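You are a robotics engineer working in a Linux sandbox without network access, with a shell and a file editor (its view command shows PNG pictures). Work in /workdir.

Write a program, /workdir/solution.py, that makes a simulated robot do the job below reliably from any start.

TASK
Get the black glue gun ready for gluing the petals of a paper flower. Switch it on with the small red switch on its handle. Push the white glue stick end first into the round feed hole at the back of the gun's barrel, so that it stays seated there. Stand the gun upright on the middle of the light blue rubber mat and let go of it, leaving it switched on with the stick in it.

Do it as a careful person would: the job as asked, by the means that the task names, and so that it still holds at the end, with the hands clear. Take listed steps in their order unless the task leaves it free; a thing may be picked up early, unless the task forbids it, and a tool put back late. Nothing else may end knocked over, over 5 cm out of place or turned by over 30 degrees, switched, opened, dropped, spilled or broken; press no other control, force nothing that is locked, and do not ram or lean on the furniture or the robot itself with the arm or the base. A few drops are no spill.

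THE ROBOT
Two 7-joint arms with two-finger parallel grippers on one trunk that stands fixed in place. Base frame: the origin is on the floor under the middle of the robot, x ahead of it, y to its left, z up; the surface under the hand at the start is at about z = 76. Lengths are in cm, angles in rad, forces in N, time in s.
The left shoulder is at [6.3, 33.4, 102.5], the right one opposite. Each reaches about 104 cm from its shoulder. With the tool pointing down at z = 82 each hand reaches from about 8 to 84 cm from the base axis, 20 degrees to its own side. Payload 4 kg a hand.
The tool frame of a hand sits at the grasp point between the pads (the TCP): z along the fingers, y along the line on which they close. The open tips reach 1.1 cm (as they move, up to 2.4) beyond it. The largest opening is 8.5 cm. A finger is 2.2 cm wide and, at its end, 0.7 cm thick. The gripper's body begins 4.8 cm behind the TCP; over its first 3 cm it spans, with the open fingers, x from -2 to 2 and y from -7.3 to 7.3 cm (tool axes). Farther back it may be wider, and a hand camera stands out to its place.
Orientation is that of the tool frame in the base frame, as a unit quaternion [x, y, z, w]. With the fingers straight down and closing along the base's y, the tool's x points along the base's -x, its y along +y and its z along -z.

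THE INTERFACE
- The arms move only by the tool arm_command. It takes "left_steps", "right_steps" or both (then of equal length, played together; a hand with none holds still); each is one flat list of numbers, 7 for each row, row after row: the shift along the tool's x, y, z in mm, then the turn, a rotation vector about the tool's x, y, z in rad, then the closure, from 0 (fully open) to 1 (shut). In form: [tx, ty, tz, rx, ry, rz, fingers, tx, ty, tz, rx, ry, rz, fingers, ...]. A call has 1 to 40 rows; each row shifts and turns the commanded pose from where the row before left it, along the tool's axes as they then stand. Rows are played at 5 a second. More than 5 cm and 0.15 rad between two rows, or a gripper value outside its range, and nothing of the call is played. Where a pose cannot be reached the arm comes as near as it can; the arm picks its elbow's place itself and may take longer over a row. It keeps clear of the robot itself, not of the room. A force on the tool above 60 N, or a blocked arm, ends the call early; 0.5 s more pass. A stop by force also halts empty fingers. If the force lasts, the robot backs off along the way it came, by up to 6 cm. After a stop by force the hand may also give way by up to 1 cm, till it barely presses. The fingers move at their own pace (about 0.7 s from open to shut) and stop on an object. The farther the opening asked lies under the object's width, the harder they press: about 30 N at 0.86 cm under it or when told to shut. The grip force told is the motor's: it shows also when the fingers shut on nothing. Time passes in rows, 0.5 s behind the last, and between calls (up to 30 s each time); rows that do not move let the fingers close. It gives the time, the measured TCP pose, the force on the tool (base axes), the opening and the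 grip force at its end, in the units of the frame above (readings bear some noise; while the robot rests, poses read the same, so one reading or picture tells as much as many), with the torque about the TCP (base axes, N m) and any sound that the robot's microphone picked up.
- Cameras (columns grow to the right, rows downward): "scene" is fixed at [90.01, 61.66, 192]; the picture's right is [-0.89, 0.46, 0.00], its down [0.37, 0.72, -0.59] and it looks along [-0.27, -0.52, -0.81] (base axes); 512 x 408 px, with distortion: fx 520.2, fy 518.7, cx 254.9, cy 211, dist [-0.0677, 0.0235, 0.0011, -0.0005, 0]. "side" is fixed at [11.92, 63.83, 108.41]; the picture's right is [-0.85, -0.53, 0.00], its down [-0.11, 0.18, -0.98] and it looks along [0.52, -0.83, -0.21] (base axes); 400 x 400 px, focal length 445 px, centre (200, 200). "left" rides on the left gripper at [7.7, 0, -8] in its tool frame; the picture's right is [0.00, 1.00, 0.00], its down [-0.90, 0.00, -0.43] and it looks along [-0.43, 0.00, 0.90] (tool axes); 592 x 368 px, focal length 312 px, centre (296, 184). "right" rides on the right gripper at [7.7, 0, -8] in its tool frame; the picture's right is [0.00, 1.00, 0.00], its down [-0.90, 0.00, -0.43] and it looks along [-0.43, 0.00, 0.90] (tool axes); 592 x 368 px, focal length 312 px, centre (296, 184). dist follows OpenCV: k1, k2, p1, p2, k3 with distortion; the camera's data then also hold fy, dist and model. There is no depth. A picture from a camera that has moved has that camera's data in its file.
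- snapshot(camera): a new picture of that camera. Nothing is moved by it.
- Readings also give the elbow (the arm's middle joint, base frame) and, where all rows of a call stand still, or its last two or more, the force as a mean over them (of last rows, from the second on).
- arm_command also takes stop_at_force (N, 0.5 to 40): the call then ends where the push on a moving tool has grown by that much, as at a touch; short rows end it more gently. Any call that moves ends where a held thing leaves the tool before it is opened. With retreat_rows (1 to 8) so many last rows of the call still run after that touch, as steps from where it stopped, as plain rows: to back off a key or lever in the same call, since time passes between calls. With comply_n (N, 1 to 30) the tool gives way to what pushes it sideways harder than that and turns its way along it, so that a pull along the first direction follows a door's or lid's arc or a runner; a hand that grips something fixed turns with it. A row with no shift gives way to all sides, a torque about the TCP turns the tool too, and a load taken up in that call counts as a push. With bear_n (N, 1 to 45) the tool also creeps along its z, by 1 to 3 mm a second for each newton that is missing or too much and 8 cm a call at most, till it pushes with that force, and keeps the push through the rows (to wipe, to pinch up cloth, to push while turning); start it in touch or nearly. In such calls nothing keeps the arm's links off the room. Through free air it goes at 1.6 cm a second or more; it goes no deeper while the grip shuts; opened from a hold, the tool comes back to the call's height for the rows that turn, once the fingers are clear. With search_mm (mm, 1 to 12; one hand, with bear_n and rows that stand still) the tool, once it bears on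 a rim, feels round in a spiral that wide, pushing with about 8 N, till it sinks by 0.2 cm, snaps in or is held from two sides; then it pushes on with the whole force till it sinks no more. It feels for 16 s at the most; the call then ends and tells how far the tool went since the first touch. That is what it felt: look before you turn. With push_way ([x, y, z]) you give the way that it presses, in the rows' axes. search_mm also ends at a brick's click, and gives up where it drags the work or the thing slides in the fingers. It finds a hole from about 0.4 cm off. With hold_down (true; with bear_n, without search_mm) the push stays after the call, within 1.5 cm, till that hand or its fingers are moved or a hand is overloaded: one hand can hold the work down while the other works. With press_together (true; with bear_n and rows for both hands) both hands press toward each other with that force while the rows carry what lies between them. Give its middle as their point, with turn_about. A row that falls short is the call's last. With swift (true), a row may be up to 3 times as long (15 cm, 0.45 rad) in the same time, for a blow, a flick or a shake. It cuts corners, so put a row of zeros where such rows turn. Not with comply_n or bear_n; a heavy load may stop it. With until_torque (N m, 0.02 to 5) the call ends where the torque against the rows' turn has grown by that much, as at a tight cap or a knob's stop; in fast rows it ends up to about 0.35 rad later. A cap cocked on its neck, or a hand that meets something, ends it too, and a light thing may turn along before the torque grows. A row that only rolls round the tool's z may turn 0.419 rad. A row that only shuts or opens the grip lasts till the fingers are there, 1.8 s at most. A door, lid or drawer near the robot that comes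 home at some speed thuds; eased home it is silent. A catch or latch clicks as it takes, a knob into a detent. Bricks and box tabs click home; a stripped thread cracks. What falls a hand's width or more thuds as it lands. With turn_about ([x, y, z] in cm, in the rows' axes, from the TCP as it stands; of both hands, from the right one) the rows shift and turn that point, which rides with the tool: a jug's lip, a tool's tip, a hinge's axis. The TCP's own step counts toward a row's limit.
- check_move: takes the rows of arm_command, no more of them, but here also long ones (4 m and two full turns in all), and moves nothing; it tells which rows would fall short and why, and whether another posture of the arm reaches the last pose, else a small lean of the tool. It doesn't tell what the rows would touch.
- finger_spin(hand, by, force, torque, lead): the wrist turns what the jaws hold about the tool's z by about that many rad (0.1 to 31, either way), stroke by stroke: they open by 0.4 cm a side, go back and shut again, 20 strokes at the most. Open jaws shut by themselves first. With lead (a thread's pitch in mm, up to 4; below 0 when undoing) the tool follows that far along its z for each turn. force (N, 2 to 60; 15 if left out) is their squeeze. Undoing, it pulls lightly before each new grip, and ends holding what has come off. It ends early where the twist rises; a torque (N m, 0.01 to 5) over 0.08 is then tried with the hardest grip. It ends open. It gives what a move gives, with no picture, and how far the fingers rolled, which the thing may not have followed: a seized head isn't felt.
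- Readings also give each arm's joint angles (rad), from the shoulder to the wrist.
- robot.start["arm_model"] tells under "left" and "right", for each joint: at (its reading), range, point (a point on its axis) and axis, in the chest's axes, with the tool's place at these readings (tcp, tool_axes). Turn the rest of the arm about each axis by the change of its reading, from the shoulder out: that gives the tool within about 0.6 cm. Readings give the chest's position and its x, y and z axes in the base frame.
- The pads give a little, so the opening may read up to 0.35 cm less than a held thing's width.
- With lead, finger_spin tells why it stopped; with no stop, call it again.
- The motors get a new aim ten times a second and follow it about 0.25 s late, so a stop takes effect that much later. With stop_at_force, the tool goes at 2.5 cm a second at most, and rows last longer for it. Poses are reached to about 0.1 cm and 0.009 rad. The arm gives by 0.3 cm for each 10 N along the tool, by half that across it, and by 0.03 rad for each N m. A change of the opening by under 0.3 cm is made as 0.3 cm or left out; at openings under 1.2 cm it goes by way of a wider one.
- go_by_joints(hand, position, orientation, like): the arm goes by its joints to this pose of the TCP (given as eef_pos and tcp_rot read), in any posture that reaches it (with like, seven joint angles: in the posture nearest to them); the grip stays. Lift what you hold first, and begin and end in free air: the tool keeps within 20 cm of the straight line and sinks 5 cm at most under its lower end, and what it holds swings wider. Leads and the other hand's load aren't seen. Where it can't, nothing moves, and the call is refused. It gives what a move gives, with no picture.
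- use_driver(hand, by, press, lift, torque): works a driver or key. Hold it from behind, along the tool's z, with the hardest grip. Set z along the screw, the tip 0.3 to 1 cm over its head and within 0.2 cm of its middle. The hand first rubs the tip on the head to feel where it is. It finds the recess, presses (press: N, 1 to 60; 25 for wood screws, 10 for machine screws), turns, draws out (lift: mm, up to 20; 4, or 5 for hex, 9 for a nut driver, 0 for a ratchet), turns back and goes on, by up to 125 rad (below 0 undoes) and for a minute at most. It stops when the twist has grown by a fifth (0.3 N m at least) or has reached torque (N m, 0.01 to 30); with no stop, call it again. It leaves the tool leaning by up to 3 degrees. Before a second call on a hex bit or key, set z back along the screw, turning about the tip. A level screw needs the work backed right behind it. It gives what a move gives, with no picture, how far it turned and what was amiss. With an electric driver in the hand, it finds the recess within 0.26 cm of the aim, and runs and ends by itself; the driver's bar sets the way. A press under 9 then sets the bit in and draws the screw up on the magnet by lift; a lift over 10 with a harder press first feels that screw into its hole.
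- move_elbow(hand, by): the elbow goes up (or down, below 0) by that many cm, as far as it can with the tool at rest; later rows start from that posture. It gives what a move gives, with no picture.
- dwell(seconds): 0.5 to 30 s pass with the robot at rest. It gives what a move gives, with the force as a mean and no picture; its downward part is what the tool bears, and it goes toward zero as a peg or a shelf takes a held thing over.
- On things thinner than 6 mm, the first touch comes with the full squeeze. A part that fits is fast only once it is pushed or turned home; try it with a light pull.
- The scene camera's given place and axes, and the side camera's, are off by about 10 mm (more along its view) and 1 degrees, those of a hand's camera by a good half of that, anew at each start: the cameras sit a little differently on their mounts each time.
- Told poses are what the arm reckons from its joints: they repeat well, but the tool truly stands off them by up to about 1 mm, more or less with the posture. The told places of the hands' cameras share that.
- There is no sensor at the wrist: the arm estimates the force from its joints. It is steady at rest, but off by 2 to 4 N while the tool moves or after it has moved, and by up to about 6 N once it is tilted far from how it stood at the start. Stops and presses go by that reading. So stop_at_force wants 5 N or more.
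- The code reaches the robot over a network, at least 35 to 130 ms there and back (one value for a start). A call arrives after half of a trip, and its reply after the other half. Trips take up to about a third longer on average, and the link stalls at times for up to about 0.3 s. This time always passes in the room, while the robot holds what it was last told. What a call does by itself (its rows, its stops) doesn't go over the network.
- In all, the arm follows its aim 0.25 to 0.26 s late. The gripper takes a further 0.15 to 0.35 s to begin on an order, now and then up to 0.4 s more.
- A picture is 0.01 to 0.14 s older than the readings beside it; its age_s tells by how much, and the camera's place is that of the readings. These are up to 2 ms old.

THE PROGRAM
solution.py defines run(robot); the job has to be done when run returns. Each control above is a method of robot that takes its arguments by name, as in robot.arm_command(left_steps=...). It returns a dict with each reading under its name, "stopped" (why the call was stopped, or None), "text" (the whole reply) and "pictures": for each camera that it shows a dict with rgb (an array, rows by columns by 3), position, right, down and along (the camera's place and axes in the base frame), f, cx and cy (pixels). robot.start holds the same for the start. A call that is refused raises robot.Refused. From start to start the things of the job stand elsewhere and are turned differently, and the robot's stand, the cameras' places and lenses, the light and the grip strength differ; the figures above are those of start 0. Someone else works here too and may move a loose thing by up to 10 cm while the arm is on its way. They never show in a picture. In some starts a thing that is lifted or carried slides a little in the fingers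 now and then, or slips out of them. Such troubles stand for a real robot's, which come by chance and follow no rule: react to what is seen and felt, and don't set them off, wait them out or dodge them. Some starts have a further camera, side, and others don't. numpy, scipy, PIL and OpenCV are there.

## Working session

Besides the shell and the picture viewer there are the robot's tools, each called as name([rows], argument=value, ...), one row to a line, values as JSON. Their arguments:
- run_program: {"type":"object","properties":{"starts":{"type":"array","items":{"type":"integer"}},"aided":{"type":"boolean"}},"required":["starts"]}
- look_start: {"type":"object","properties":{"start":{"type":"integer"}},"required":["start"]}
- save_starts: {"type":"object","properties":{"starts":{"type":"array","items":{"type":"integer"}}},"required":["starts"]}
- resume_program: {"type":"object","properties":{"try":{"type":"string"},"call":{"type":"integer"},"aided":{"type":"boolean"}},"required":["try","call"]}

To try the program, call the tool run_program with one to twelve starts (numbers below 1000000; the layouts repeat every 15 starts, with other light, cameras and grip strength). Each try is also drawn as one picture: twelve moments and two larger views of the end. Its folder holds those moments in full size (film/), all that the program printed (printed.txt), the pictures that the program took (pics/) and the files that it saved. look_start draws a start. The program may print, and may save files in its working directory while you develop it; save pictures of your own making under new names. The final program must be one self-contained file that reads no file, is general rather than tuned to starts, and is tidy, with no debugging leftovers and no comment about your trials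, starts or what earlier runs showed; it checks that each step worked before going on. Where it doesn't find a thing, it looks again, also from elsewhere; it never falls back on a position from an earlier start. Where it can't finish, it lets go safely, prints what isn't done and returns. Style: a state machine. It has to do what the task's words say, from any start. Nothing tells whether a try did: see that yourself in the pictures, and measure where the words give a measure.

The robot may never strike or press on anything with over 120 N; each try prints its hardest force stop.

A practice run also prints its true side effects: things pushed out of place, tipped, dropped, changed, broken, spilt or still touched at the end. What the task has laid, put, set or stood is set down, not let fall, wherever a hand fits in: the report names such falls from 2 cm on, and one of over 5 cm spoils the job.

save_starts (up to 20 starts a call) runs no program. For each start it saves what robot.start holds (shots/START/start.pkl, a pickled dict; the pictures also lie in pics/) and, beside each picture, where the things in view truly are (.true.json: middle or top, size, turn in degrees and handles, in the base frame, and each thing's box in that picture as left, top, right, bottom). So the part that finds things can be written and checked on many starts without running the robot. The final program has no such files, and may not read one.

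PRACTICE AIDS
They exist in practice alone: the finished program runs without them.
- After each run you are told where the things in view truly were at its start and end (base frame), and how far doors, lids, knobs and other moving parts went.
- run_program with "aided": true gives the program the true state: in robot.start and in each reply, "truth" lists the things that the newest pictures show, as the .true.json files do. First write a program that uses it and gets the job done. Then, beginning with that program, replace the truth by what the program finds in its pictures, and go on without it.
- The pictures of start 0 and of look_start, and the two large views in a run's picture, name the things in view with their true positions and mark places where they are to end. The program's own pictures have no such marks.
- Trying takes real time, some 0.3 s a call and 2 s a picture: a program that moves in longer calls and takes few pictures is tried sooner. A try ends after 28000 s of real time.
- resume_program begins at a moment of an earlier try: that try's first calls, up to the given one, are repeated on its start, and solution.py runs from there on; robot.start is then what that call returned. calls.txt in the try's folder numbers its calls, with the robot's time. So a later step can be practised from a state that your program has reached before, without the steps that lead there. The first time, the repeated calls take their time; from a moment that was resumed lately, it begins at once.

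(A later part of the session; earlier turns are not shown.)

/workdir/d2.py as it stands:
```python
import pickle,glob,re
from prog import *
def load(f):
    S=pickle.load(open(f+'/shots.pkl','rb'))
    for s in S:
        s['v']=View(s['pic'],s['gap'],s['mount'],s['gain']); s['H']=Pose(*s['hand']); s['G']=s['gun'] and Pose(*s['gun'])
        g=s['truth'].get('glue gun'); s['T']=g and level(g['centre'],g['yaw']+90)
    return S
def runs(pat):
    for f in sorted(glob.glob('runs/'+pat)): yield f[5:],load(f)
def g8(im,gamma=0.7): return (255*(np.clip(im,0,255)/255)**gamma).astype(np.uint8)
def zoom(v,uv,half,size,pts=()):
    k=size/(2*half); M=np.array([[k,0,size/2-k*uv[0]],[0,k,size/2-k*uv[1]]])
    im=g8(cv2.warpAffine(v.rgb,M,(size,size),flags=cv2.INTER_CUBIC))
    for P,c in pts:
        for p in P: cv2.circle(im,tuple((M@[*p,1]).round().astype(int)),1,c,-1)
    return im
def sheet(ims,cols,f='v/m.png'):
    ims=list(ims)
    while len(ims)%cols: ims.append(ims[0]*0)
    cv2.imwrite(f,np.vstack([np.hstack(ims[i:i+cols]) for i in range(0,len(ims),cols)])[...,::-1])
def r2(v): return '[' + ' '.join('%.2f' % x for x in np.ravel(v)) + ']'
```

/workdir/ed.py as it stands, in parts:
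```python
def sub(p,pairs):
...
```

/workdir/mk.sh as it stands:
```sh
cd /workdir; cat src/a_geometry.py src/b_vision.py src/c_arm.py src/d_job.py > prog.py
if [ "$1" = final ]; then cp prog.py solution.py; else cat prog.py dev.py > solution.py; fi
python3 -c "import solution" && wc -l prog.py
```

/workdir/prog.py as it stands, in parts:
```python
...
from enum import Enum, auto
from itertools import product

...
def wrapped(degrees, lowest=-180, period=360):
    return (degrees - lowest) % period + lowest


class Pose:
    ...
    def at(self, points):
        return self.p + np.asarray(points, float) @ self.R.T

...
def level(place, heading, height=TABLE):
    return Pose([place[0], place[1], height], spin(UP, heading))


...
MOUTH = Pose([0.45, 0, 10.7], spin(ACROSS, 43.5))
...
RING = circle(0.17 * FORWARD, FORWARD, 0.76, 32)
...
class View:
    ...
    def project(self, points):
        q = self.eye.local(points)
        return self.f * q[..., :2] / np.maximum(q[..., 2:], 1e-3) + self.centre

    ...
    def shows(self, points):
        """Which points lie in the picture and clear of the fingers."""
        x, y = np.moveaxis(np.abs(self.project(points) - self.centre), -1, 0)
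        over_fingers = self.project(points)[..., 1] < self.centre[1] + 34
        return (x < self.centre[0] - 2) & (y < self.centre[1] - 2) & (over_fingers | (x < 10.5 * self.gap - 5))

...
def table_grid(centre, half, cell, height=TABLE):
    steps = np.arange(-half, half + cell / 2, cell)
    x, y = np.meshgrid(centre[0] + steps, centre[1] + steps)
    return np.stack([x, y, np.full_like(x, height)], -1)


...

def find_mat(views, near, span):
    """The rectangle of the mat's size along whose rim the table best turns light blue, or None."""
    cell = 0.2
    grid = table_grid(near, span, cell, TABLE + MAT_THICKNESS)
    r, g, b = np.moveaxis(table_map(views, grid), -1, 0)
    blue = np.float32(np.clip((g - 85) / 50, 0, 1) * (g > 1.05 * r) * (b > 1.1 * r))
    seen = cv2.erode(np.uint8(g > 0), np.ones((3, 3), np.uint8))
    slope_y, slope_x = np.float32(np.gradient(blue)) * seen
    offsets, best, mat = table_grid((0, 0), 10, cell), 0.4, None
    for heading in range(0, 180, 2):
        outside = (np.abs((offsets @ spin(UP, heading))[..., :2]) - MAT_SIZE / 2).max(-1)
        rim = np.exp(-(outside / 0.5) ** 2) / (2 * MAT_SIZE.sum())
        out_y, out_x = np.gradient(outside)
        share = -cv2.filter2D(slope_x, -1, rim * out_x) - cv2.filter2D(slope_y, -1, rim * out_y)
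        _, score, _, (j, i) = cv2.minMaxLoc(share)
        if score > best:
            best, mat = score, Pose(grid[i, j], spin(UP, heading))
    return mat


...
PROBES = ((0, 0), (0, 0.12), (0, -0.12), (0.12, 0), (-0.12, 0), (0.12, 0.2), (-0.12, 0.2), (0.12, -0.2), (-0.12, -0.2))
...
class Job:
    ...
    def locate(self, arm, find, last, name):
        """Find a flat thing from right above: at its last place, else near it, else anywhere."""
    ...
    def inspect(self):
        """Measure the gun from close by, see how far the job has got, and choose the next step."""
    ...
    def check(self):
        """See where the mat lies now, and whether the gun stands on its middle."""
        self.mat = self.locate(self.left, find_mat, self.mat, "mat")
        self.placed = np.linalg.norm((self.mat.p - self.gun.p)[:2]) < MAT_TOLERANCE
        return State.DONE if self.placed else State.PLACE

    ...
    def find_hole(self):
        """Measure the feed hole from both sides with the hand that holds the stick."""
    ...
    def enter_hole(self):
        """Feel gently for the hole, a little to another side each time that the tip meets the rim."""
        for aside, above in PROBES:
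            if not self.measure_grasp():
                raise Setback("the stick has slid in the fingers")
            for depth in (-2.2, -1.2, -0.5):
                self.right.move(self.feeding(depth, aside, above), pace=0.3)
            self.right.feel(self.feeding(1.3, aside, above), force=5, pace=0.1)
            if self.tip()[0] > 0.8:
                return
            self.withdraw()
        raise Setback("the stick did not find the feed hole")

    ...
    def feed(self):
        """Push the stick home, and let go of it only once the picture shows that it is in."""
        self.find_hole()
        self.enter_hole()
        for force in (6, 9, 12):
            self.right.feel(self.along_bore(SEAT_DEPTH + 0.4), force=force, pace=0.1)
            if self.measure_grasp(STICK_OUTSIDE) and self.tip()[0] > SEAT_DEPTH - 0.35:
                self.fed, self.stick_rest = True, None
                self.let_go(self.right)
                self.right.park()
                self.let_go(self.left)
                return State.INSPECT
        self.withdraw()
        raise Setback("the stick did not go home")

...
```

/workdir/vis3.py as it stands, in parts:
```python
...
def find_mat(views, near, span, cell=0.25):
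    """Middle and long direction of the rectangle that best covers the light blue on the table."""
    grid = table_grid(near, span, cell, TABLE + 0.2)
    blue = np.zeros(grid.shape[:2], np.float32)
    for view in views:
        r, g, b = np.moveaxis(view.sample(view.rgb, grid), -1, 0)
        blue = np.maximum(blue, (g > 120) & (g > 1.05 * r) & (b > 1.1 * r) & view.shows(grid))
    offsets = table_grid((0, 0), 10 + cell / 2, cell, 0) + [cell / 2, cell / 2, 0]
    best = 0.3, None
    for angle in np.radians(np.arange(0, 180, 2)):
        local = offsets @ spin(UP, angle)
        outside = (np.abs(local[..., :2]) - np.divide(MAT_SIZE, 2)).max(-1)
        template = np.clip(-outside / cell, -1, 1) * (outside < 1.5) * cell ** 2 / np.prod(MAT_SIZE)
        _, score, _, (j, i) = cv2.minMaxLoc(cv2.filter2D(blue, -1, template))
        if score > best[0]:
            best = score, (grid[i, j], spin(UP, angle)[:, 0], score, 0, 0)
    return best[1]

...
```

View /workdir/v/m.png

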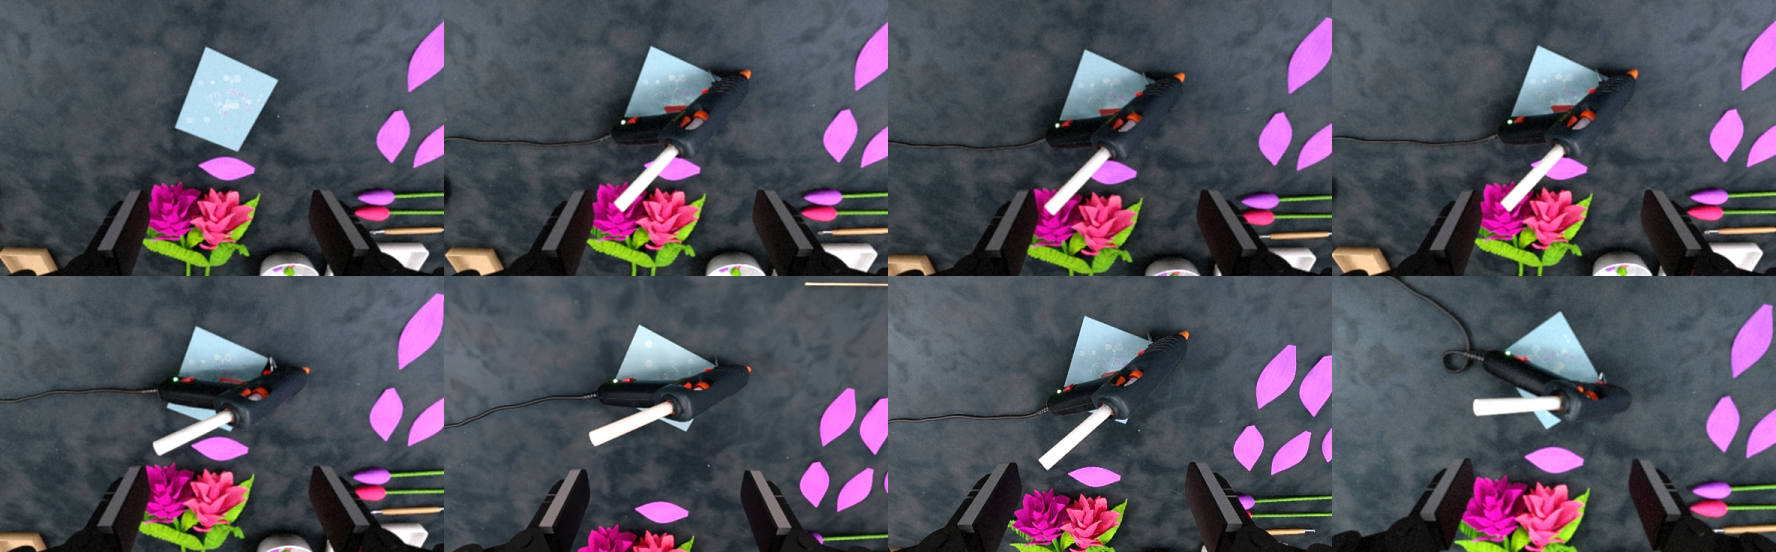

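```bash
cd /workdir && sed -n '/^== hold/,/^== inspect/p' runs/017_start38/log.txt | cut -c1-190 | head -48; grep calibrate runs/017*/log.txt; cat > t_m.py <<'E'
from d2 import *
S=load('runs/017_start38')
ims=[]
for i,s in enumerate(S):
    if s['state']=='feed':
        v=s['v']; t=s['truth']
        print(i,s['call'],{k:(t[k].get('centre') or t[k].get('top'),t[k].get('yaw'),t[k].get('tilt')) for k in ('glue gun','hot glue stick',"glue gun's feed hole")})
        m=s['G']@MOUTH
        ims.append(zoom(v,v.project(m.p),50,400,[(v.project(m.at(RING)),(0,255,0))]))
sheet(ims[:8],4)
E
python3 t_m.py
```

```text
== hold call 92 t 187
   #93 189.1 l n1  [37.95 39.99 107.86] F [0.6, -0.7, 0.2] gap 6.51 
   #94 190.0 l n1  [37.95 39.99 107.86] F [0.7, -0.7, 0.2] gap 6.51 
   #95 202.9 l JOINTS  [48.88 -2.65 107.03] F [0.8, -2.0, -0.1] gap 6.51 
   #96 205.2 l n7  [48.91 -2.58 89.69] F [1.0, -2.0, 1.2] gap 6.51 
   #97 snap 29 left
  . gun_is_at (np.True_, [('nozzle', 0.14)])
   #98 210.0 l n20 10 [49.54 -9.03 82.05] F [0.1, 0.9, 0.6] gap 6.51 
   #99 211.5 l n1  [49.53 -9.01 82.07] F [-0.1, 1.0, 0.6] gap 3.09 
 = cpu 0.2 gun ('[50.05 -15.24]', 95) err [0.16 0.04 0.00] [0.00 0.00 1.25] tilt 1 stand 4.3 on True loaded False stick [55.15 -2.90 90.00] mat [55.80 18.40 34.00]
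== feed call 99 t 212
   #100 213.1 r n5  [54.58 -15.84 97.88] F [0.6, -1.6, 0.5] gap 1.08  TIP [-1.42 -4.42 4.83]
   #101 snap 30 right
   #102 214.9 r n5  [45.70 -16.85 97.96] F [-0.5, -2.2, -0.3] gap 1.08  TIP [-1.60 4.48 4.79]
   #103 snap 31 right
   #104 216.7 r n5  [50.70 -21.45 96.02] F [0.5, -0.9, -1.0] gap 1.08  TIP [-3.92 -0.04 -0.07]
  . fit_outline redness share 1.00 shift [-0.23 -0.09 0.31] turn [-0.00 0.03 -0.00] at [50.09 -14.74 87.08]
   #105 snap 32 right
  . fit_outline whiteness share 0.88 shift [0.14 0.03 0.19] turn [-0.00 -3.30 0.68] at [50.59 -21.05 92.83]
   #106 218.9 r n6  [50.54 -20.15 95.33] F [-0.3, -1.3, -0.8] gap 1.08  TIP [-2.25 0.13 0.03]
   #107 220.3 r n4  [50.60 -19.47 94.50] F [0.1, -1.2, 0.7] gap 1.08  TIP [-1.18 -0.06 -0.06]
   #108 221.6 r n3  [50.53 -18.88 94.14] F [0.9, -2.0, -0.1] gap 1.08  TIP [-0.50 -0.04 0.09]
   #109 223.8 r n19 5 [50.52 -18.65 93.89] F [-0.1, -2.6, 0.0] gap 1.08 STOP stopped in row 7 (right hand): the force on the tool changed TIP [-0.17 -0.05 0.05]
   #110 225.4 r n5  [50.73 -21.03 96.24] F [0.9, -0.8, 0.2] gap 1.08  TIP [-3.50 0.00 0.17]
   #111 snap 33 right
  . fit_outline whiteness share 0.89 shift [-0.01 -0.02 0.01] turn [0.00 -0.33 0.12] at [50.67 -20.79 93.04]
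   #112 227.3 r n5  [50.60 -20.12 95.27] F [-0.1, -2.4, 1.2] gap 1.08  TIP [-2.21 -0.04 -0.00]
   #113 228.7 r n4  [50.49 -19.25 94.60] F [-0.3, -2.8, 0.4] gap 1.08  TIP [-1.11 0.08 0.14]
   #114 230.0 r n3  [50.49 -18.93 94.21] F [0.1, -1.2, 0.0] gap 1.08  TIP [-0.60 -0.01 0.11]
   #115 232.3 r n20 5 [50.56 -18.58 93.86] F [0.2, -2.3, 1.2] gap 1.08 STOP stopped in row 8 (right hand): the force on the tool changed TIP [-0.11 -0.10 0.11]
   #116 233.9 r n5  [50.69 -20.97 96.29] F [-0.3, -1.8, -0.9] gap 1.08  TIP [-3.51 -0.03 0.22]
   #117 snap 34 right
  . fit_outline whiteness share 0.92 shift [-0.04 -0.00 0.01] turn [0.01 -0.72 0.42] at [50.67 -20.77 93.12]
   #118 235.9 r n5  [50.56 -20.23 95.10] F [0.2, -0.9, -0.2] gap 1.08  TIP [-2.24 0.06 -0.21]
   #119 237.3 r n4  [50.56 -19.41 94.40] F [0.5, -2.5, -0.3] gap 1.08  TIP [-1.16 -0.06 -0.16]
   #120 238.6 r n3  [50.43 -18.97 93.93] F [1.5, -1.7, 0.2] gap 1.08  TIP [-0.50 -0.01 -0.15]
   #121 240.7 r n19 5 [50.50 -18.66 93.75] F [-0.1, -3.0, 0.3] gap 1.08 STOP stopped in row 7 (right hand): the force on the tool changed TIP [-0.14 -0.07 -0.03]
   #122 242.3 r n5  [50.66 -21.06 96.06] F [-0.7, -0.8, -1.1] gap 1.08  TIP [-3.48 -0.01 -0.01]
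   #123 snap 35 right
  . fit_outline whiteness share 0.94 shift [-0.03 0.02 0.04] turn [0.01 -0.19 0.06] at [50.63 -20.89 92.94]
   #124 244.2 r n5  [50.49 -20.08 95.12] F [-0.4, -2.3, -0.4] gap 1.08  TIP [-2.17 0.15 -0.04]
   #125 245.7 r n4  [50.39 -19.37 94.50] F [-0.5, -1.3, -0.5] gap 1.08  TIP [-1.21 0.09 0.04]
   #126 246.9 r n3  [50.35 -18.90 94.05] F [0.2, -2.9, -0.2] gap 1.08  TIP [-0.57 0.14 -0.00]
   #127 249.3 r n19 5 [50.42 -18.52 93.75] F [1.9, -2.1, 0.8] gap 1.08 STOP stopped in row 9 (right hand): the force on the tool changed TIP [-0.09 0.06 0.04]
   #128 250.9 r n5  [50.61 -21.06 96.05] F [0.5, -1.8, -0.6] gap 1.08  TIP [-3.52 0.10 -0.03]
   #129 snap 36 right
  . fit_outline whiteness share 0.95 shift [-0.02 0.01 0.02] turn [0.00 -0.22 0.25] at [50.57 -20.93 92.95]
   #130 252.9 r n5  [50.67 -19.98 95.13] F [0.6, -2.2, -0.5] gap 1.08  TIP [-2.15 -0.09 0.01]
runs/017_start31/log.txt:  . calibrate [0.04 -0.74 -1.67][-0.11 -0.06 -0.05][1.55 1.36 1.37]
runs/017_start31/log.txt:  . calibrate [0.18 0.11 0.64][-0.29 -0.34 -0.19][1.59 1.38 1.36]
runs/017_start37/log.txt:  . calibrate [0.23 -0.20 -0.64][-0.46 0.36 -1.24][1.08 1.06 1.16]
runs/017_start37/log.txt:  . calibrate [0.18 0.15 -0.82][0.22 0.14 -0.71][0.99 0.99 1.11]
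runs/017_start38/log.txt:  . calibrate [0.11 -0.27 -1.15][-0.65 0.12 -0.23][1.29 1.37 1.50]
runs/017_start38/log.txt:  . calibrate [0.34 0.23 0.05][-0.25 0.29 -0.63][1.30 1.24 1.34]
runs/017_start41/log.txt:  . calibrate [-0.43 -0.52 -0.55][-0.01 0.05 0.49][1.40 1.36 1.43]
runs/017_start41/log.txt:  . calibrate [0.29 -0.47 -0.04][-0.69 0.02 -0.52][1.19 1.17 1.28]
30 101 {'glue gun': ([50.1, -15.4, 82.3], 4.0, 1), 'hot glue stick': ([54.5, -15.3, 94.3], 158.0, 130), "glue gun's feed hole": ([49.9, -12.7, 85.0], 4.0, None)}
31 103 {'glue gun': ([50.1, -15.4, 82.3], 4.0, 1), 'hot glue stick': ([45.7, -16.2, 94.4], 157.0, 130), "glue gun's feed hole": ([49.9, -12.7, 85.0], 4.0, None)}
32 105 {'glue gun': ([50.1, -15.4, 82.3], 4.0, 1), 'hot glue stick': ([50.6, -20.9, 92.5], 156.0, 130), "glue gun's feed hole": ([49.9, -12.7, 85.0], 4.0, None)}
33 111 {'glue gun': ([50.1, -15.3, 82.3], 4.0, 1), 'hot glue stick': ([50.7, -20.6, 92.6], 154.0, 132), "glue gun's feed hole": ([49.9, -12.7, 85.0], 4.0, None)}
34 117 {'glue gun': ([50.1, -15.2, 82.3], 4.0, 1), 'hot glue stick': ([50.7, -20.6, 92.7], 154.0, 132), "glue gun's feed hole": ([49.9, -12.6, 85.0], 4.0, None)}
35 123 {'glue gun': ([50.1, -15.1, 82.3], 4.0, 1), 'hot glue stick': ([50.6, -20.7, 92.5], 153.0, 132), "glue gun's feed hole": ([49.9, -12.5, 85.0], 4.0, None)}
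36 129 {'glue gun': ([50.1, -15.1, 82.3], 4.0, 1), 'hot glue stick': ([50.5, -20.7, 92.5], 153.0, 133), "glue gun's feed hole": ([49.9, -12.4, 85.0], 4.0, None)}
37 135 {'glue gun': ([50.1, -15.0, 82.3], 4.0, 1), 'hot glue stick': ([50.7, -20.7, 92.5], 153.0, 132), "glue gun's feed hole": ([49.9, -12.3, 84.9], 4.0, None)}
38 141 {'glue gun': ([50.0, -14.9, 82.3], 4.0, 1), 'hot glue stick': ([50.0, -15.8, 88.4], 151.0, 133), "glue gun's feed hole": ([49.9, -12.3, 84.9], 4.0, None)}
```

View /workdir/v/m.png

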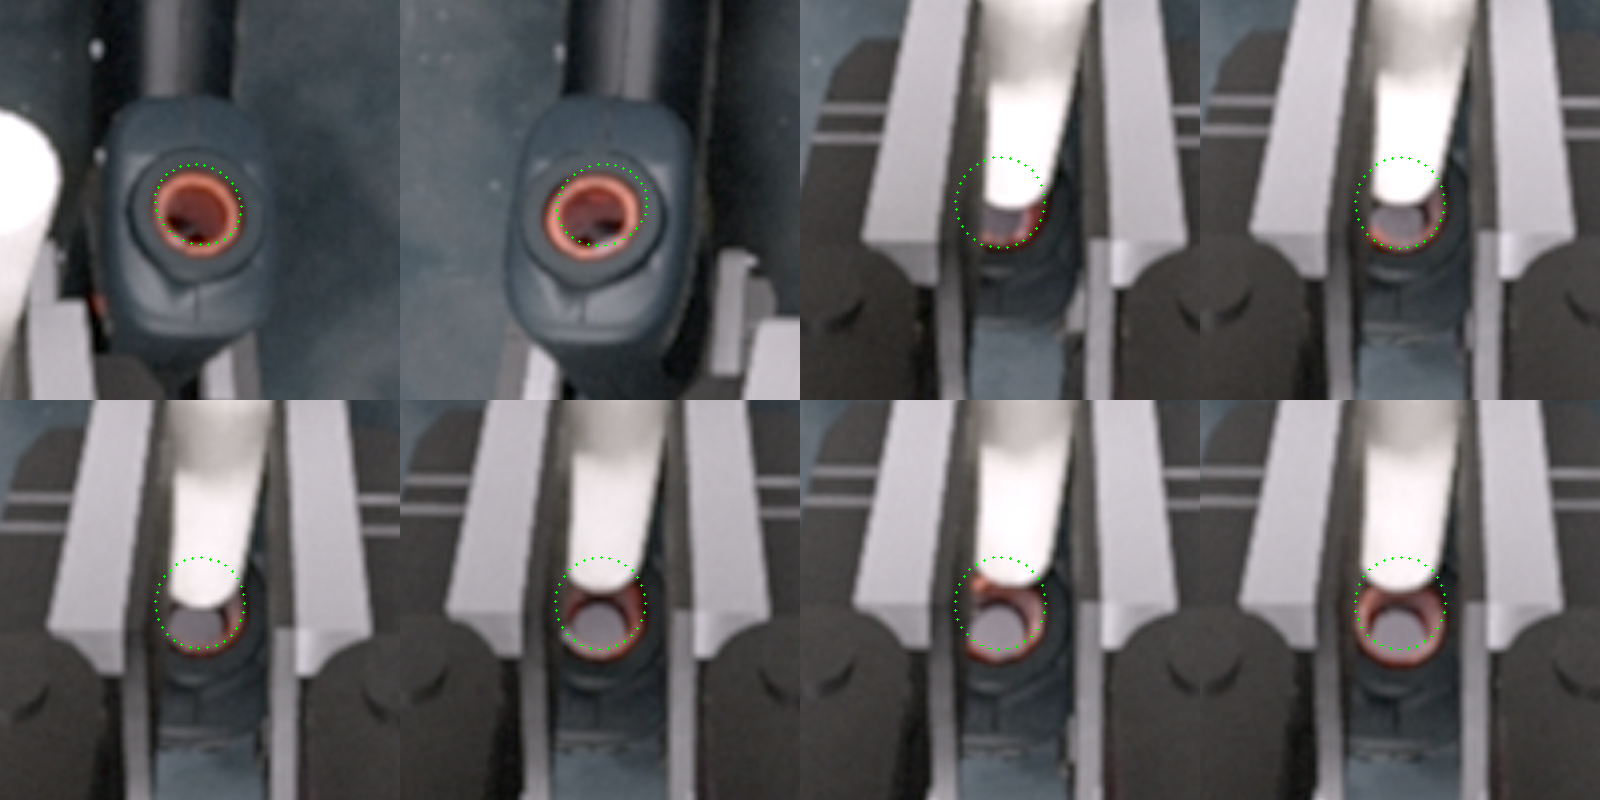

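```bash
cd /workdir && cat ed.py && python3 - <<'E'
from ed import sub
sub('src/b_vision.py',[
('''def find_mat(views, near, span):
    """The rectangle of the mat's size along whose rim the table best turns light blue, or None."""''',
'''def find_mat(views, near, span, last=None):
    """The rectangle of the mat's size along whose rim the table best turns light blue, or None.

    Where the gun hides so much that long and short sides cannot be told apart, the last sighting decides.
    """'''),
('table_grid((0, 0), 10, cell), 0.4, None','table_grid((0, 0), 10, cell), 0.3, None'),
('''        if score > best:
            best, mat =''','''        if last is not None and abs(wrapped(heading - last.heading, -90, 180)) > 45:
            score -= 0.12
        if score > best:
            best, mat ='''),
])
sub('src/a_geometry.py',[('from itertools import product','from functools import partial\nfrom itertools import product')])
sub('src/d_job.py',[
('self.locate(self.left, find_mat, self.mat, "mat")','self.locate(self.left, partial(find_mat, last=self.mat), self.mat, "mat")'),
('''        for aside, above in PROBES:
            if not''','''        for aside, above in PROBES:
            self.find_hole()
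            if not'''),
('''        self.find_hole()
        self.enter_hole()''','''        self.enter_hole()'''),
])
E
sh mk.sh; cat > t_m.py <<'E'
from d2 import *
import prog, inspect
src=inspect.getsource(prog.find_mat).replace('0.3, None','0.0, None').replace('return mat','return mat,best')
exec(src)
for st,M in ((41,(73,23.1,156)),(31,(66.7,18.9,64)),(37,(71,21.2,159)),(38,(55.8,18.4,33))):
    S=load('runs/017_start%d'%st); last=level(M[:2],M[2])
    k=0
    for i,s in enumerate(S):
        v=s['v']
        if s['state']=='check' and v.eye.R[2,2]<-0.85 and k<12 and v.shows(last.p):
            k+=1
            m,b=find_mat([v],last.p,18,last); print(st,i,s['cam'],r2(m.p[:2]-last.p[:2]),round(m.heading-M[2]),'%.2f'%b)
    # false positives: places without the mat
    print('   no mat',[round(find_mat([s['v'] for s in S[:12]],c,14)[1],2) for c in ((80,-15),(60,-30),(90,10),(85,45),(60,50),(95,30))])
E
python3 t_m.py
```

```text
def sub(p,pairs):
    s=open(p).read()
    for a,b in pairs:
        if isinstance(a,tuple):
            i=s.index(a[0]); j=s.index(a[1],i); s=s[:i]+b+s[j:]
        else:
            assert s.count(a)==1,(a,s.count(a)); s=s.replace(a,b)
    open(p,'w').write(s)
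1113 prog.py
41 38 left [-0.00 -0.00] 0 0.94
41 43 left [-0.00 -0.00] 0 0.38
41 47 left [-0.00 -0.00] 0 0.37
41 54 left [-0.00 -0.00] 0 0.38
41 58 left [-0.00 -0.00] 0 0.38
41 65 left [-0.20 -0.00] 0 0.38
41 70 left [-0.00 -0.00] 0 0.55
41 75 left [-0.00 -0.00] 0 0.38
41 85 left [-0.00 -0.00] 0 0.38
41 89 left [-0.00 -0.00] 0 0.36
41 96 left [-0.00 -0.00] 0 0.37
41 100 left [-0.20 -0.00] 0 0.37
   no mat [0.0, 0.0, 0.05, 0.0, 0.0, 0.0]
31 37 left [-0.00 -0.00] 0 0.91
31 42 left [-0.00 -0.00] -2 0.48
   no mat [0.0, 0.0, 0.0, 0.0, 0.0, 0.0]
37 37 left [-0.00 -0.20] 1 0.89
37 42 left [-0.00 -0.40] 1 0.41
   no mat [0.0, 0.02, 0.12, 0.0, 0.0, 0.0]
38 42 left [-0.00 -0.00] 1 0.93
38 47 left [-0.00 -0.00] -1 0.53
   no mat [0.0, 0.0, 0.0, 0.0, 0.0, 0.0]
```

```bash
cd /workdir && sed -i 's/table_grid((0, 0), 10, cell), 0.3, None/table_grid((0, 0), 10, cell), 0.22, None/' src/b_vision.py && sh mk.sh
```

```text
1113 prog.py
```

run_program(starts=[100,101,102,103,104,105,106,107,108,109,110,111])

```text
start 100: the program ran to its end; ended at 300 s after 144 calls; force stops 0; side effects: none; picture: runs/018_start100/film.png
truly, at the start (base frame, cm): glue gun switch middle [78.0, -22.6, 79.7], turned to -12.0 degrees (shut -12.0, open 12.0); hot glue stick middle [70.0, -8.0, 76.5], turned 0.0 degrees; glue gun's feed hole top [84.7, -22.6, 84.8], turned -77.0 degrees; glue gun middle [82.2, -23.2, 82.1], turned -77.0 degrees; silicone drip mat middle [71.9, 12.0, 76.1], turned -146.0 degrees; bamboo skewer middle [50.0, 40.0, 76.1], turned -90.0 degrees
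truly, at the end (base frame, cm): glue gun switch middle [69.6, 8.1, 79.8], turned to 12.0 degrees (shut -12.0, open 12.0); hot glue stick middle [71.6, 10.7, 88.1], turned -7.0 degrees; glue gun's feed hole top [72.0, 14.5, 84.8], turned -7.0 degrees; glue gun middle [71.7, 11.9, 82.1], turned -7.0 degrees; silicone drip mat middle [71.9, 12.0, 76.1], turned -146.0 degrees; bamboo skewer middle [50.0, 40.0, 76.1], turned -90.0 degrees; crepe petal middle [66.7, 38.2, 76.1], its own corners [[64.1, 37.1, 76.2], [68.1, 36.1, 76.2], [68.7, 39.7, 76.2], [64.6, 40.2, 76.1]], 100% lying open; crepe petal middle [65.4, 51.2, 76.1], its own corners [[64.1, 48.7, 76.2], [67.7, 50.4, 76.2], [66.0, 53.6, 76.2], [62.6, 51.5, 76.2]], 100% lying open; crepe petal middle [67.8, 44.2, 76.2], its own corners [[65.8, 42.2, 76.2], [69.8, 42.8, 76.1], [69.1, 46.2, 76.1], [65.2, 45.3, 76.2]], 100% lying open
truly, parts that move: glue gun switch turns from -12 (shut) to 12 (open) degrees: -12 at the start, -12 to 12 on the way, 12 at the end; glue gun trigger turns from 0 (shut) to 18 (open) degrees: -0 at the start, -0 to -0 on the way, -0 at the end; wire stand turns from 0 (shut) to 95 (open) degrees: 0.8 at the start, -0 to 1.9 on the way, 0.3 at the end; pliers handle turns from 0 (shut) to 24 (open) degrees: 12 at the start, 12 to 12 on the way, 12 at the end
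The glue gun is on, loaded and standing on its mat.

start 101: the program ran to its end; ended at 316 s after 148 calls; force stops 0; side effects: none; picture: runs/018_start101/film.png
truly, at the start (base frame, cm): hot glue stick middle [70.0, 2.0, 76.5], turned 0.0 degrees; glue gun's feed hole top [93.1, -1.9, 84.8], turned -88.0 degrees; glue gun middle [90.5, -2.0, 82.1], turned -88.0 degrees; silicone drip mat middle [73.0, 23.1, 76.1], turned -114.0 degrees
truly, at the end (base frame, cm): glue gun switch middle [73.1, 18.4, 79.8], turned to 12.0 degrees (shut -12.0, open 12.0); hot glue stick middle [74.3, 21.8, 88.1], turned 26.0 degrees; glue gun's feed hole top [72.4, 25.2, 84.9], turned 22.0 degrees; glue gun middle [73.2, 22.8, 82.2], turned 22.0 degrees; silicone drip mat middle [73.0, 23.1, 76.1], turned -114.0 degrees; bamboo skewer middle [50.0, 50.0, 76.1], turned -90.0 degrees; crepe petal middle [66.7, 48.2, 76.1], its own corners [[64.1, 47.0, 76.2], [68.1, 46.1, 76.2], [68.7, 49.7, 76.2], [64.6, 50.2, 76.1]], 100% lying open
truly, parts that move: glue gun trigger turns from 0 (shut) to 18 (open) degrees: -0 at the start, -0 to -0 on the way, -0 at the end; glue gun switch turns from -12 (shut) to 12 (open) degrees: -12 at the start, -12 to 12 on the way, 12 at the end; pliers handle turns from 0 (shut) to 24 (open) degrees: 12 at the start, 6.2 to 12 on the way, 6.2 at the end; wire stand turns from 0 (shut) to 95 (open) degrees: 0.8 at the start, 0 to 2 on the way, 2 at the end
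The glue gun is on, loaded and standing on its mat.

start 102: the program ran to its end; ended at 585 s after 302 calls; force stops 0; side effects: none; picture: runs/018_start102/film.png
truly, at the start (base frame, cm): hot glue stick middle [70.0, -8.0, 76.5], turned 0.0 degrees; glue gun's feed hole top [82.3, -18.8, 84.8], turned -77.0 degrees; glue gun middle [79.8, -19.3, 82.1], turned -77.0 degrees; silicone drip mat middle [67.6, 20.7, 76.1], turned 157.0 degrees
truly, at the end (base frame, cm): glue gun switch middle [66.5, 16.2, 79.7], turned to 12.0 degrees (shut -12.0, open 12.0); hot glue stick middle [67.3, 19.5, 88.0], turned -53.0 degrees; glue gun's feed hole top [66.8, 23.2, 84.6], turned 12.0 degrees; glue gun middle [67.2, 20.6, 82.0], turned 12.0 degrees; silicone drip mat middle [67.6, 20.7, 76.1], turned 157.0 degrees; bamboo skewer middle [50.0, 40.0, 76.1], turned -90.0 degrees; crepe petal middle [66.7, 38.2, 76.1], its own corners [[64.1, 37.0, 76.2], [68.1, 36.1, 76.2], [68.7, 39.7, 76.2], [64.6, 40.2, 76.1]], 100% lying open; crepe petal middle [67.8, 44.2, 76.2], its own corners [[65.8, 42.2, 76.2], [69.8, 42.8, 76.1], [69.1, 46.2, 76.1], [65.2, 45.3, 76.2]], 100% lying open; wire stand middle [66.0, 26.0, 76.7], turned to 50.1 degrees (shut 0.0, open 95.0); glue gun trigger middle [66.9, 22.2, 79.3], turned to -0.0 degrees (shut 0.0, open 18.0)
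truly, parts that move: glue gun switch turns from -12 (shut) to 12 (open) degrees: -12 at the start, -12 to 12 on the way, 12 at the end; glue gun trigger turns from 0 (shut) to 18 (open) degrees: -0 at the start, -0 to -0 on the way, -0 at the end; pliers handle turns from 0 (shut) to 24 (open) degrees: 12 at the start, 12 to 12 on the way, 12 at the end; wire stand turns from 0 (shut) to 95 (open) degrees: 0.8 at the start, 0.8 to 50.1 on the way, 50.1 at the end
feed: the stick did not find the feed hole
place: the left arm stopped: stopped in row 7 (left hand): the held thing left the tool; the commanded pose is now the measured one
The glue gun is on, loaded and standing on its mat.

start 103: the program ran to its end; ended at 350 s after 182 calls; force stops 0; side effects: none; picture: runs/018_start103/film.png
truly, at the start (base frame, cm): hot glue stick middle [70.0, 2.0, 76.5], turned 0.0 degrees; glue gun's feed hole top [72.5, -11.6, 84.8], turned 111.0 degrees; glue gun middle [74.8, -10.7, 82.1], turned 111.0 degrees; silicone drip mat middle [72.3, 23.3, 76.1], turned 112.0 degrees
truly, at the end (base frame, cm): glue gun switch middle [75.2, 19.8, 79.8], turned to 12.0 degrees (shut -12.0, open 12.0); hot glue stick middle [73.1, 22.2, 88.1], turned 69.0 degrees; glue gun's feed hole top [69.6, 23.7, 84.9], turned 69.0 degrees; glue gun middle [72.0, 22.8, 82.1], turned 69.0 degrees; silicone drip mat middle [72.3, 23.3, 76.1], turned 112.0 degrees; bamboo skewer middle [50.0, 50.0, 76.1], turned -90.0 degrees; crepe petal middle [66.7, 48.2, 76.1], its own corners [[64.1, 47.0, 76.2], [68.1, 46.1, 76.2], [68.7, 49.7, 76.2], [64.6, 50.2, 76.1]], 100% lying open; wire stand middle [65.7, 25.2, 76.6], turned to 8.9 degrees (shut 0.0,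 open 95.0)
truly, parts that move: glue gun trigger turns from 0 (shut) to 18 (open) degrees: -0 at the start, -0 to -0 on the way, -0 at the end; wire stand turns from 0 (shut) to 95 (open) degrees: 0.7 at the start, 0.1 to 8.9 on the way, 8.9 at the end; pliers handle turns from 0 (shut) to 24 (open) degrees: 12 at the start, 12 to 12 on the way, 12 at the end; glue gun switch turns from -12 (shut) to 12 (open) degrees: -12 at the start, -12 to 12 on the way, 12 at the end
The glue gun is on, loaded and standing on its mat.

start 104: the program ran to its end; ended at 326 s after 158 calls; force stops 0; side effects: none; picture: runs/018_start104/film.png
truly, at the start (base frame, cm): hot glue stick middle [75.0, -3.0, 76.5], turned 0.0 degrees; glue gun's feed hole top [76.8, -18.7, 84.8], turned 95.0 degrees; glue gun middle [79.4, -18.5, 82.1], turned 95.0 degrees; silicone drip mat middle [68.2, 23.3, 76.1], turned -1.0 degrees
truly, at the end (base frame, cm): glue gun switch middle [69.4, 18.6, 79.7], turned to 12.0 degrees (shut -12.0, open 12.0); hot glue stick middle [68.3, 21.3, 88.2], turned 36.0 degrees; glue gun's feed hole top [66.2, 24.5, 84.9], turned 39.0 degrees; glue gun middle [68.0, 22.6, 82.2], turned 39.0 degrees; silicone drip mat middle [68.2, 23.3, 76.1], turned -1.0 degrees; wire stand middle [63.8, 28.2, 76.7], turned to 0.9 degrees (shut 0.0, open 95.0); glue gun trigger middle [67.0, 24.1, 79.6], turned to -0.0 degrees (shut 0.0, open 18.0)
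truly, parts that move: wire stand turns from 0 (shut) to 95 (open) degrees: 0.7 at the start, 0.7 to 3 on the way, 0.9 at the end; glue gun trigger turns from 0 (shut) to 18 (open) degrees: -0 at the start, -0 to -0 on the way, -0 at the end; pliers handle turns from 0 (shut) to 24 (open) degrees: 12 at the start, 12 to 12 on the way, 12 at the end; glue gun switch turns from -12 (shut) to 12 (open) degrees: -12 at the start, -12 to 12 on the way, 12 at the end
The glue gun is on, loaded and standing on its mat.

start 105: the program ran to its end; ended at 363 s after 169 calls; force stops 0; side effects: none; picture: runs/018_start105/film.png
truly, at the start (base frame, cm): hot glue stick middle [60.0, -8.0, 76.5], turned 0.0 degrees; glue gun's feed hole top [83.3, -14.6, 84.8], turned -64.0 degrees; glue gun middle [81.1, -15.7, 82.1], turned -64.0 degrees; silicone drip mat middle [56.3, 19.8, 76.1], turned 65.0 degrees; bamboo skewer middle [40.0, 40.0, 76.1], turned -90.0 degrees; crepe petal middle [56.7, 38.2, 76.1], its own corners [[54.1, 37.0, 76.2], [58.1, 36.1, 76.2], [58.7, 39.7, 76.2], [54.6, 40.2, 76.1]], 100% lying open
truly, at the end (base frame, cm): glue gun switch middle [56.7, 15.3, 79.8], turned to 12.0 degrees (shut -12.0, open 12.0); hot glue stick middle [57.7, 18.7, 88.1], turned 27.0 degrees; glue gun's feed hole top [55.7, 22.1, 84.9], turned 24.0 degrees; glue gun middle [56.6, 19.7, 82.2], turned 24.0 degrees; silicone drip mat middle [56.3, 19.8, 76.1], turned 65.0 degrees; bamboo skewer middle [40.0, 40.0, 76.1], turned -90.0 degrees; crepe petal middle [56.7, 38.2, 76.1], its own corners [[54.1, 37.0, 76.2], [58.1, 36.1, 76.2], [58.7, 39.7, 76.2], [54.6, 40.2, 76.1]], 100% lying open; crepe petal middle [57.8, 44.2, 76.2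], its own corners [[55.8, 42.2, 76.2], [59.8, 42.8, 76.1], [59.1, 46.2, 76.1], [55.2, 45.3, 76.2]], 100% lying open; wire stand middle [53.6, 25.8, 76.7], turned to 6.9 degrees (shut 0.0, open 95.0); crepe petal middle [55.4, 51.2, 76.1], its own corners [[54.1, 48.7, 76.2], [57.7, 50.4, 76.2], [56.0, 53.6, 76.2], [52.6, 51.5, 76.2]], 100% lying open; glue gun trigger middle [55.8, 21.2, 79.6], turned to -0.0 degrees (shut 0.0, open 18.0); glue gun cord middle [63.5, -33.2, 76.8]; crepe petal middle [59.2, 57.7, 76.1], its own corners [[56.7, 56.4, 76.2], [60.7, 55.8, 76.2], [61.1, 59.2, 76.2], [57.0, 59.5, 76.1]], 100% lying open; crepe petal middle [67.9, 37.8, 76.2], its own corners [[66.0, 35.7, 76.2], [70.0, 36.5, 76.1], [69.1, 39.9, 76.1], [65.2, 38.7, 76.2]], 100% lying open; crepe petal middle [66.3, 50.6, 76.1], its own corners [[64.1, 48.8, 76.2], [68.2, 48.9, 76.2], [67.8, 52.5, 76.2], [63.8, 52.0, 76.1]], 100% lying open; crepe petal middle [69.2, 44.4, 76.1], its own corners [[66.5, 43.6, 76.2], [70.3, 42.1, 76.2], [71.4, 45.6, 76.2], [67.4, 46.6, 76.2]], 100% lying open
truly, parts that move: glue gun switch turns from -12 (shut) to 12 (open) degrees: -12 at the start, -12 to 12 on the way, 12 at the end; glue gun trigger turns from 0 (shut) to 18 (open) degrees: -0 at the start, -0 to -0 on the way, -0 at the end; pliers handle turns from 0 (shut) to 24 (open) degrees: 12 at the start, 12 to 12 on the way, 12 at the end; wire stand turns from 0 (shut) to 95 (open) degrees: 0.7 at the start, -0 to 6.9 on the way, 6.9 at the end
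place: the left arm stopped: stopped in row 8 (left hand): the held thing left the tool; the commanded pose is now the measured one
The glue gun is on, loaded and standing on its mat.

start 106: the program ran to its end; ended at 330 s after 150 calls; force stops 0; side effects: none; picture: runs/018_start106/film.png
truly, at the start (base frame, cm): hot glue stick middle [75.0, -3.0, 76.5], turned 0.0 degrees; glue gun's feed hole top [92.1, -16.6, 84.8], turned -103.0 degrees; glue gun middle [89.6, -16.0, 82.1], turned -103.0 degrees; silicone drip mat middle [66.7, 18.9, 76.1], turned 154.0 degrees
truly, at the end (base frame, cm): glue gun switch middle [65.8, 14.4, 79.8], turned to 12.0 degrees (shut -12.0, open 12.0); hot glue stick middle [66.8, 17.5, 88.1], turned 7.0 degrees; glue gun's feed hole top [66.3, 21.3, 84.9], turned 10.0 degrees; glue gun middle [66.7, 18.7, 82.1], turned 10.0 degrees; silicone drip mat middle [66.7, 18.9, 76.1], turned 154.0 degrees; bamboo skewer middle [55.0, 45.0, 76.1], turned -90.0 degrees; wire stand middle [65.4, 25.6, 76.6], turned to 0.7 degrees (shut 0.0, open 95.0); glue gun trigger middle [66.4, 20.4, 79.6], turned to -0.0 degrees (shut 0.0, open 18.0)
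truly, parts that move: glue gun switch turns from -12 (shut) to 12 (open) degrees: -12 at the start, -12 to 12 on the way, 12 at the end; glue gun trigger turns from 0 (shut) to 18 (open) degrees: -0 at the start, -0 to -0 on the way, -0 at the end; pliers handle turns from 0 (shut) to 24 (open) degrees: 12 at the start, 12 to 12 on the way, 12 at the end; wire stand turns from 0 (shut) to 95 (open) degrees: 0.8 at the start, 0.3 to 1.9 on the way, 0.7 at the end
The glue gun is on, loaded and standing on its mat.

start 107: the program ran to its end; ended at 350 s after 171 calls; force stops 0; side effects: none; picture: runs/018_start107/film.png
truly, at the start (base frame, cm): glue gun switch middle [73.3, -9.3, 79.7], turned to -12.0 degrees (shut -12.0, open 12.0); hot glue stick middle [75.0, 2.0, 76.5], turned 0.0 degrees; glue gun's feed hole top [80.1, -9.8, 84.8], turned -80.0 degrees; glue gun middle [77.5, -10.2, 82.1], turned -80.0 degrees; silicone drip mat middle [71.5, 15.1, 76.1], turned 100.0 degrees
truly, at the end (base frame, cm): glue gun switch middle [74.6, 11.1, 79.8], turned to 12.0 degrees (shut -12.0, open 12.0); hot glue stick middle [73.8, 14.3, 88.1], turned 71.0 degrees; glue gun's feed hole top [71.0, 17.0, 84.8], turned 45.0 degrees; glue gun middle [72.9, 15.2, 82.1], turned 45.0 degrees; silicone drip mat middle [73.3, 15.3, 76.1], turned 90.0 degrees
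truly, parts that move: glue gun switch turns from -12 (shut) to 12 (open) degrees: -12 at the start, -12 to 12 on the way, 12 at the end; glue gun trigger turns from 0 (shut) to 18 (open) degrees: -0 at the start, -0 to -0 on the way, -0 at the end; wire stand turns from 0 (shut) to 95 (open) degrees: 0.8 at the start, -0 to 6.9 on the way, 0.3 at the end; pliers handle turns from 0 (shut) to 24 (open) degrees: 12 at the start, 5.8 to 12 on the way, 5.8 at the end
place: the gun slipped out of the fingers
The glue gun is on, loaded and standing on its mat.

start 108: the program ran to its end; ended at 362 s after 198 calls; force stops 0; side effects: none; picture: runs/018_start108/film.png
truly, at the start (base frame, cm): hot glue stick middle [70.0, 2.0, 76.5], turned 0.0 degrees; glue gun's feed hole top [89.0, -7.9, 84.8], turned -98.0 degrees; glue gun middle [86.4, -7.5, 82.1], turned -98.0 degrees; silicone drip mat middle [71.7, 17.6, 76.1], turned 107.0 degrees
truly, at the end (base frame, cm): glue gun switch middle [74.0, 13.8, 79.8], turned to 12.0 degrees (shut -12.0, open 12.0); hot glue stick middle [72.4, 16.7, 88.1], turned 63.0 degrees; glue gun's feed hole top [69.0, 18.4, 84.9], turned 62.0 degrees; glue gun middle [71.2, 17.1, 82.1], turned 62.0 degrees; silicone drip mat middle [71.7, 17.6, 76.1], turned 107.0 degrees; crepe petal middle [66.7, 48.2, 76.1], its own corners [[64.1, 47.0, 76.2], [68.1, 46.1, 76.2], [68.7, 49.7, 76.2], [64.6, 50.2, 76.1]], 100% lying open
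truly, parts that move: glue gun switch turns from -12 (shut) to 12 (open) degrees: -12 at the start, -12 to 12 on the way, 12 at the end; glue gun trigger turns from 0 (shut) to 18 (open) degrees: -0 at the start, -0 to -0 on the way, -0 at the end; pliers handle turns from 0 (shut) to 24 (open) degrees: 12 at the start, 5.1 to 12 on the way, 5.1 at the end; wire stand turns from 0 (shut) to 95 (open) degrees: 0.8 at the start, 0.6 to 7.2 on the way, 7.2 at the end
place: the left arm stopped: stopped in row 7 (left hand): the held thing left the tool; the commanded pose is now the measured one
The glue gun is on, loaded and standing on its mat.

start 109: the program ran to its end; ended at 543 s after 286 calls; force stops 0; side effects: none; picture: runs/018_start109/film.png
truly, at the start (base frame, cm): hot glue stick middle [60.0, 2.0, 76.5], turned 0.0 degrees; glue gun's feed hole top [66.8, -12.5, 84.8], turned -82.0 degrees; glue gun middle [64.2, -12.9, 82.1], turned -82.0 degrees; silicone drip mat middle [61.2, 17.2, 76.1], turned -30.0 degrees; glue gun trigger middle [66.0, -12.7, 79.5], turned to -0.0 degrees (shut 0.0, open 18.0); glue gun cord middle [60.1, -36.0, 76.8]
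truly, at the end (base frame, cm): glue gun switch middle [59.4, 13.0, 79.8], turned to 12.0 degrees (shut -12.0, open 12.0); hot glue stick middle [61.3, 16.1, 88.0], turned -118.0 degrees; glue gun's feed hole top [61.0, 19.9, 84.6], turned 3.0 degrees; glue gun middle [61.0, 17.2, 82.0], turned 3.0 degrees; silicone drip mat middle [61.2, 17.2, 76.1], turned -30.0 degrees; bamboo skewer middle [40.0, 50.0, 76.1], turned -90.0 degrees; crepe petal middle [56.7, 48.2, 76.1], its own corners [[54.1, 47.0, 76.2], [58.1, 46.1, 76.2], [58.7, 49.7, 76.2], [54.6, 50.2, 76.1]], 100% lying open; crepe petal middle [57.8, 54.2, 76.2], its own corners [[55.8, 52.2, 76.2], [59.8, 52.8, 76.1], [59.1, 56.2, 76.1], [55.2, 55.3, 76.2]], 100% lying open; crepe petal middle [55.4, 61.2, 76.1], its own corners [[54.1, 58.7, 76.2], [57.7, 60.4, 76.2], [56.1, 63.6, 76.2], [52.6, 61.5, 76.2]], 100% lying open; wire stand middle [60.3, 22.6, 76.8], turned to 54.9 degrees (shut 0.0, open 95.0); glue gun trigger middle [60.7, 18.8, 79.3], turned to -0.0 degrees (shut 0.0, open 18.0); glue gun cord middle [67.7, -30.3, 76.8]; crepe petal middle [67.9, 47.8, 76.2], its own corners [[66.0, 45.7, 76.2], [70.0, 46.5, 76.1], [69.1, 49.9, 76.1], [65.3, 48.7, 76.2]], 100% lying open
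truly, parts that move: glue gun trigger turns from 0 (shut) to 18 (open) degrees: -0 at the start, -0 to -0 on the way, -0 at the end; glue gun switch turns from -12 (shut) to 12 (open) degrees: -12 at the start, -12 to 12 on the way, 12 at the end; wire stand turns from 0 (shut) to 95 (open) degrees: 0.8 at the start, 0.5 to 54.9 on the way, 54.9 at the end; pliers handle turns from 0 (shut) to 24 (open) degrees: 12 at the start, 7.4 to 12 on the way, 7.4 at the end
feed: the stick did not find the feed hole
The glue gun is on, loaded and standing on its mat.

start 110: the program ran to its end; ended at 323 s after 148 calls; force stops 0; side effects: none; picture: runs/018_start110/film.png
truly, at the start (base frame, cm): hot glue stick middle [55.0, -13.0, 76.5], turned 0.0 degrees; glue gun's feed hole top [77.3, -24.4, 84.8], turned -131.0 degrees; glue gun middle [75.4, -22.7, 82.1], turned -131.0 degrees; silicone drip mat middle [49.6, 14.9, 76.1], turned 35.0 degrees; glue gun cord middle [59.7, -44.9, 76.8]; long-nose pliers middle [76.8, -36.0, 76.7], turned -4.0 degrees
truly, at the end (base frame, cm): glue gun switch middle [47.7, 10.8, 79.8], turned to 12.0 degrees (shut -12.0, open 12.0); hot glue stick middle [50.2, 13.3, 88.2], turned -22.0 degrees; glue gun's feed hole top [50.2, 17.2, 84.9], turned -5.0 degrees; glue gun middle [49.8, 14.7, 82.2], turned -5.0 degrees; silicone drip mat middle [49.6, 14.9, 76.1], turned 35.0 degrees; bamboo skewer middle [35.0, 35.0, 76.1], turned -90.0 degrees; crepe petal middle [50.4, 46.2, 76.1], its own corners [[49.1, 43.7, 76.2], [52.7, 45.4, 76.2], [51.0, 48.6, 76.2], [47.6, 46.5, 76.2]], 100% lying open; crepe petal middle [52.8, 39.2, 76.2], its own corners [[50.8, 37.2, 76.2], [54.8, 37.8, 76.1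], [54.1, 41.2, 76.1], [50.2, 40.3, 76.2]], 100% lying open; crepe petal middle [51.7, 33.2, 76.1], its own corners [[49.1, 32.0, 76.2], [53.1, 31.1, 76.2], [53.7, 34.7, 76.2], [49.6, 35.2, 76.1]], 100% lying open; glue gun cord middle [56.5, -38.1, 76.8]; wire stand middle [50.2, 21.7, 76.7], turned to 1.1 degrees (shut 0.0, open 95.0); glue gun trigger middle [49.8, 16.4, 79.6], turned to -0.0 degrees (shut 0.0, open 18.0); crepe petal middle [61.3, 45.6, 76.1], its own corners [[59.1, 43.8, 76.2], [63.2, 43.9, 76.2], [62.8, 47.5, 76.2], [58.8, 47.0, 76.1]], 100% lying open; crepe petal middle [62.9, 32.8, 76.2], its own corners [[61.0, 30.7, 76.2], [65.0, 31.5, 76.1], [64.1, 34.9, 76.1], [60.2, 33.7, 76.2]], 100% lying open; crepe petal middle [64.2, 39.4, 76.1], its own corners [[61.5, 38.6, 76.2], [65.3, 37.2, 76.2], [66.4, 40.6, 76.2], [62.4, 41.6, 76.2]], 100% lying open
truly, parts that move: glue gun trigger turns from 0 (shut) to 18 (open) degrees: -0 at the start, -0 to -0 on the way, -0 at the end; pliers handle turns from 0 (shut) to 24 (open) degrees: 12 at the start, 12 to 12 on the way, 12 at the end; wire stand turns from 0 (shut) to 95 (open) degrees: 0.8 at the start, 0.2 to 2.1 on the way, 1.1 at the end; glue gun switch turns from -12 (shut) to 12 (open) degrees: -12 at the start, -12 to 12 on the way, 12 at the end
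The glue gun is on, loaded and standing on its mat.

start 111: the program ran to its end; ended at 311 s after 146 calls; force stops 0; side effects: none; picture: runs/018_start111/film.png
truly, at the start (base frame, cm): glue gun switch middle [96.0, -16.4, 79.7], turned to -12.0 degrees (shut -12.0, open 12.0); hot glue stick middle [75.0, -8.0, 76.5], turned 0.0 degrees; glue gun's feed hole top [90.0, -13.2, 84.8], turned 76.0 degrees; glue gun middle [92.5, -13.8, 82.1], turned 76.0 degrees; silicone drip mat middle [70.7, 8.8, 76.1], turned -91.0 degrees
truly, at the end (base frame, cm): glue gun switch middle [72.9, 4.7, 79.8], turned to 12.0 degrees (shut -12.0, open 12.0); hot glue stick middle [72.5, 8.2, 88.1], turned 50.0 degrees; glue gun's feed hole top [69.4, 10.6, 84.9], turned 47.0 degrees; glue gun middle [71.1, 8.7, 82.2], turned 47.0 degrees; silicone drip mat middle [70.7, 8.8, 76.1], turned -91.0 degrees; bamboo skewer middle [55.0, 40.0, 76.1], turned -90.0 degrees
truly, parts that move: glue gun switch turns from -12 (shut) to 12 (open) degrees: -12 at the start, -12 to 12 on the way, 12 at the end; wire stand turns from 0 (shut) to 95 (open) degrees: 0.3 at the start, 0 to 1.2 on the way, 0.4 at the end; glue gun trigger turns from 0 (shut) to 18 (open) degrees: -0 at the start, -0 to -0 on the way, -0 at the end; pliers handle turns from 0 (shut) to 24 (open) degrees: 12 at the start, 12 to 12 on the way, 12 at the end
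The glue gun is on, loaded and standing on its mat.
```

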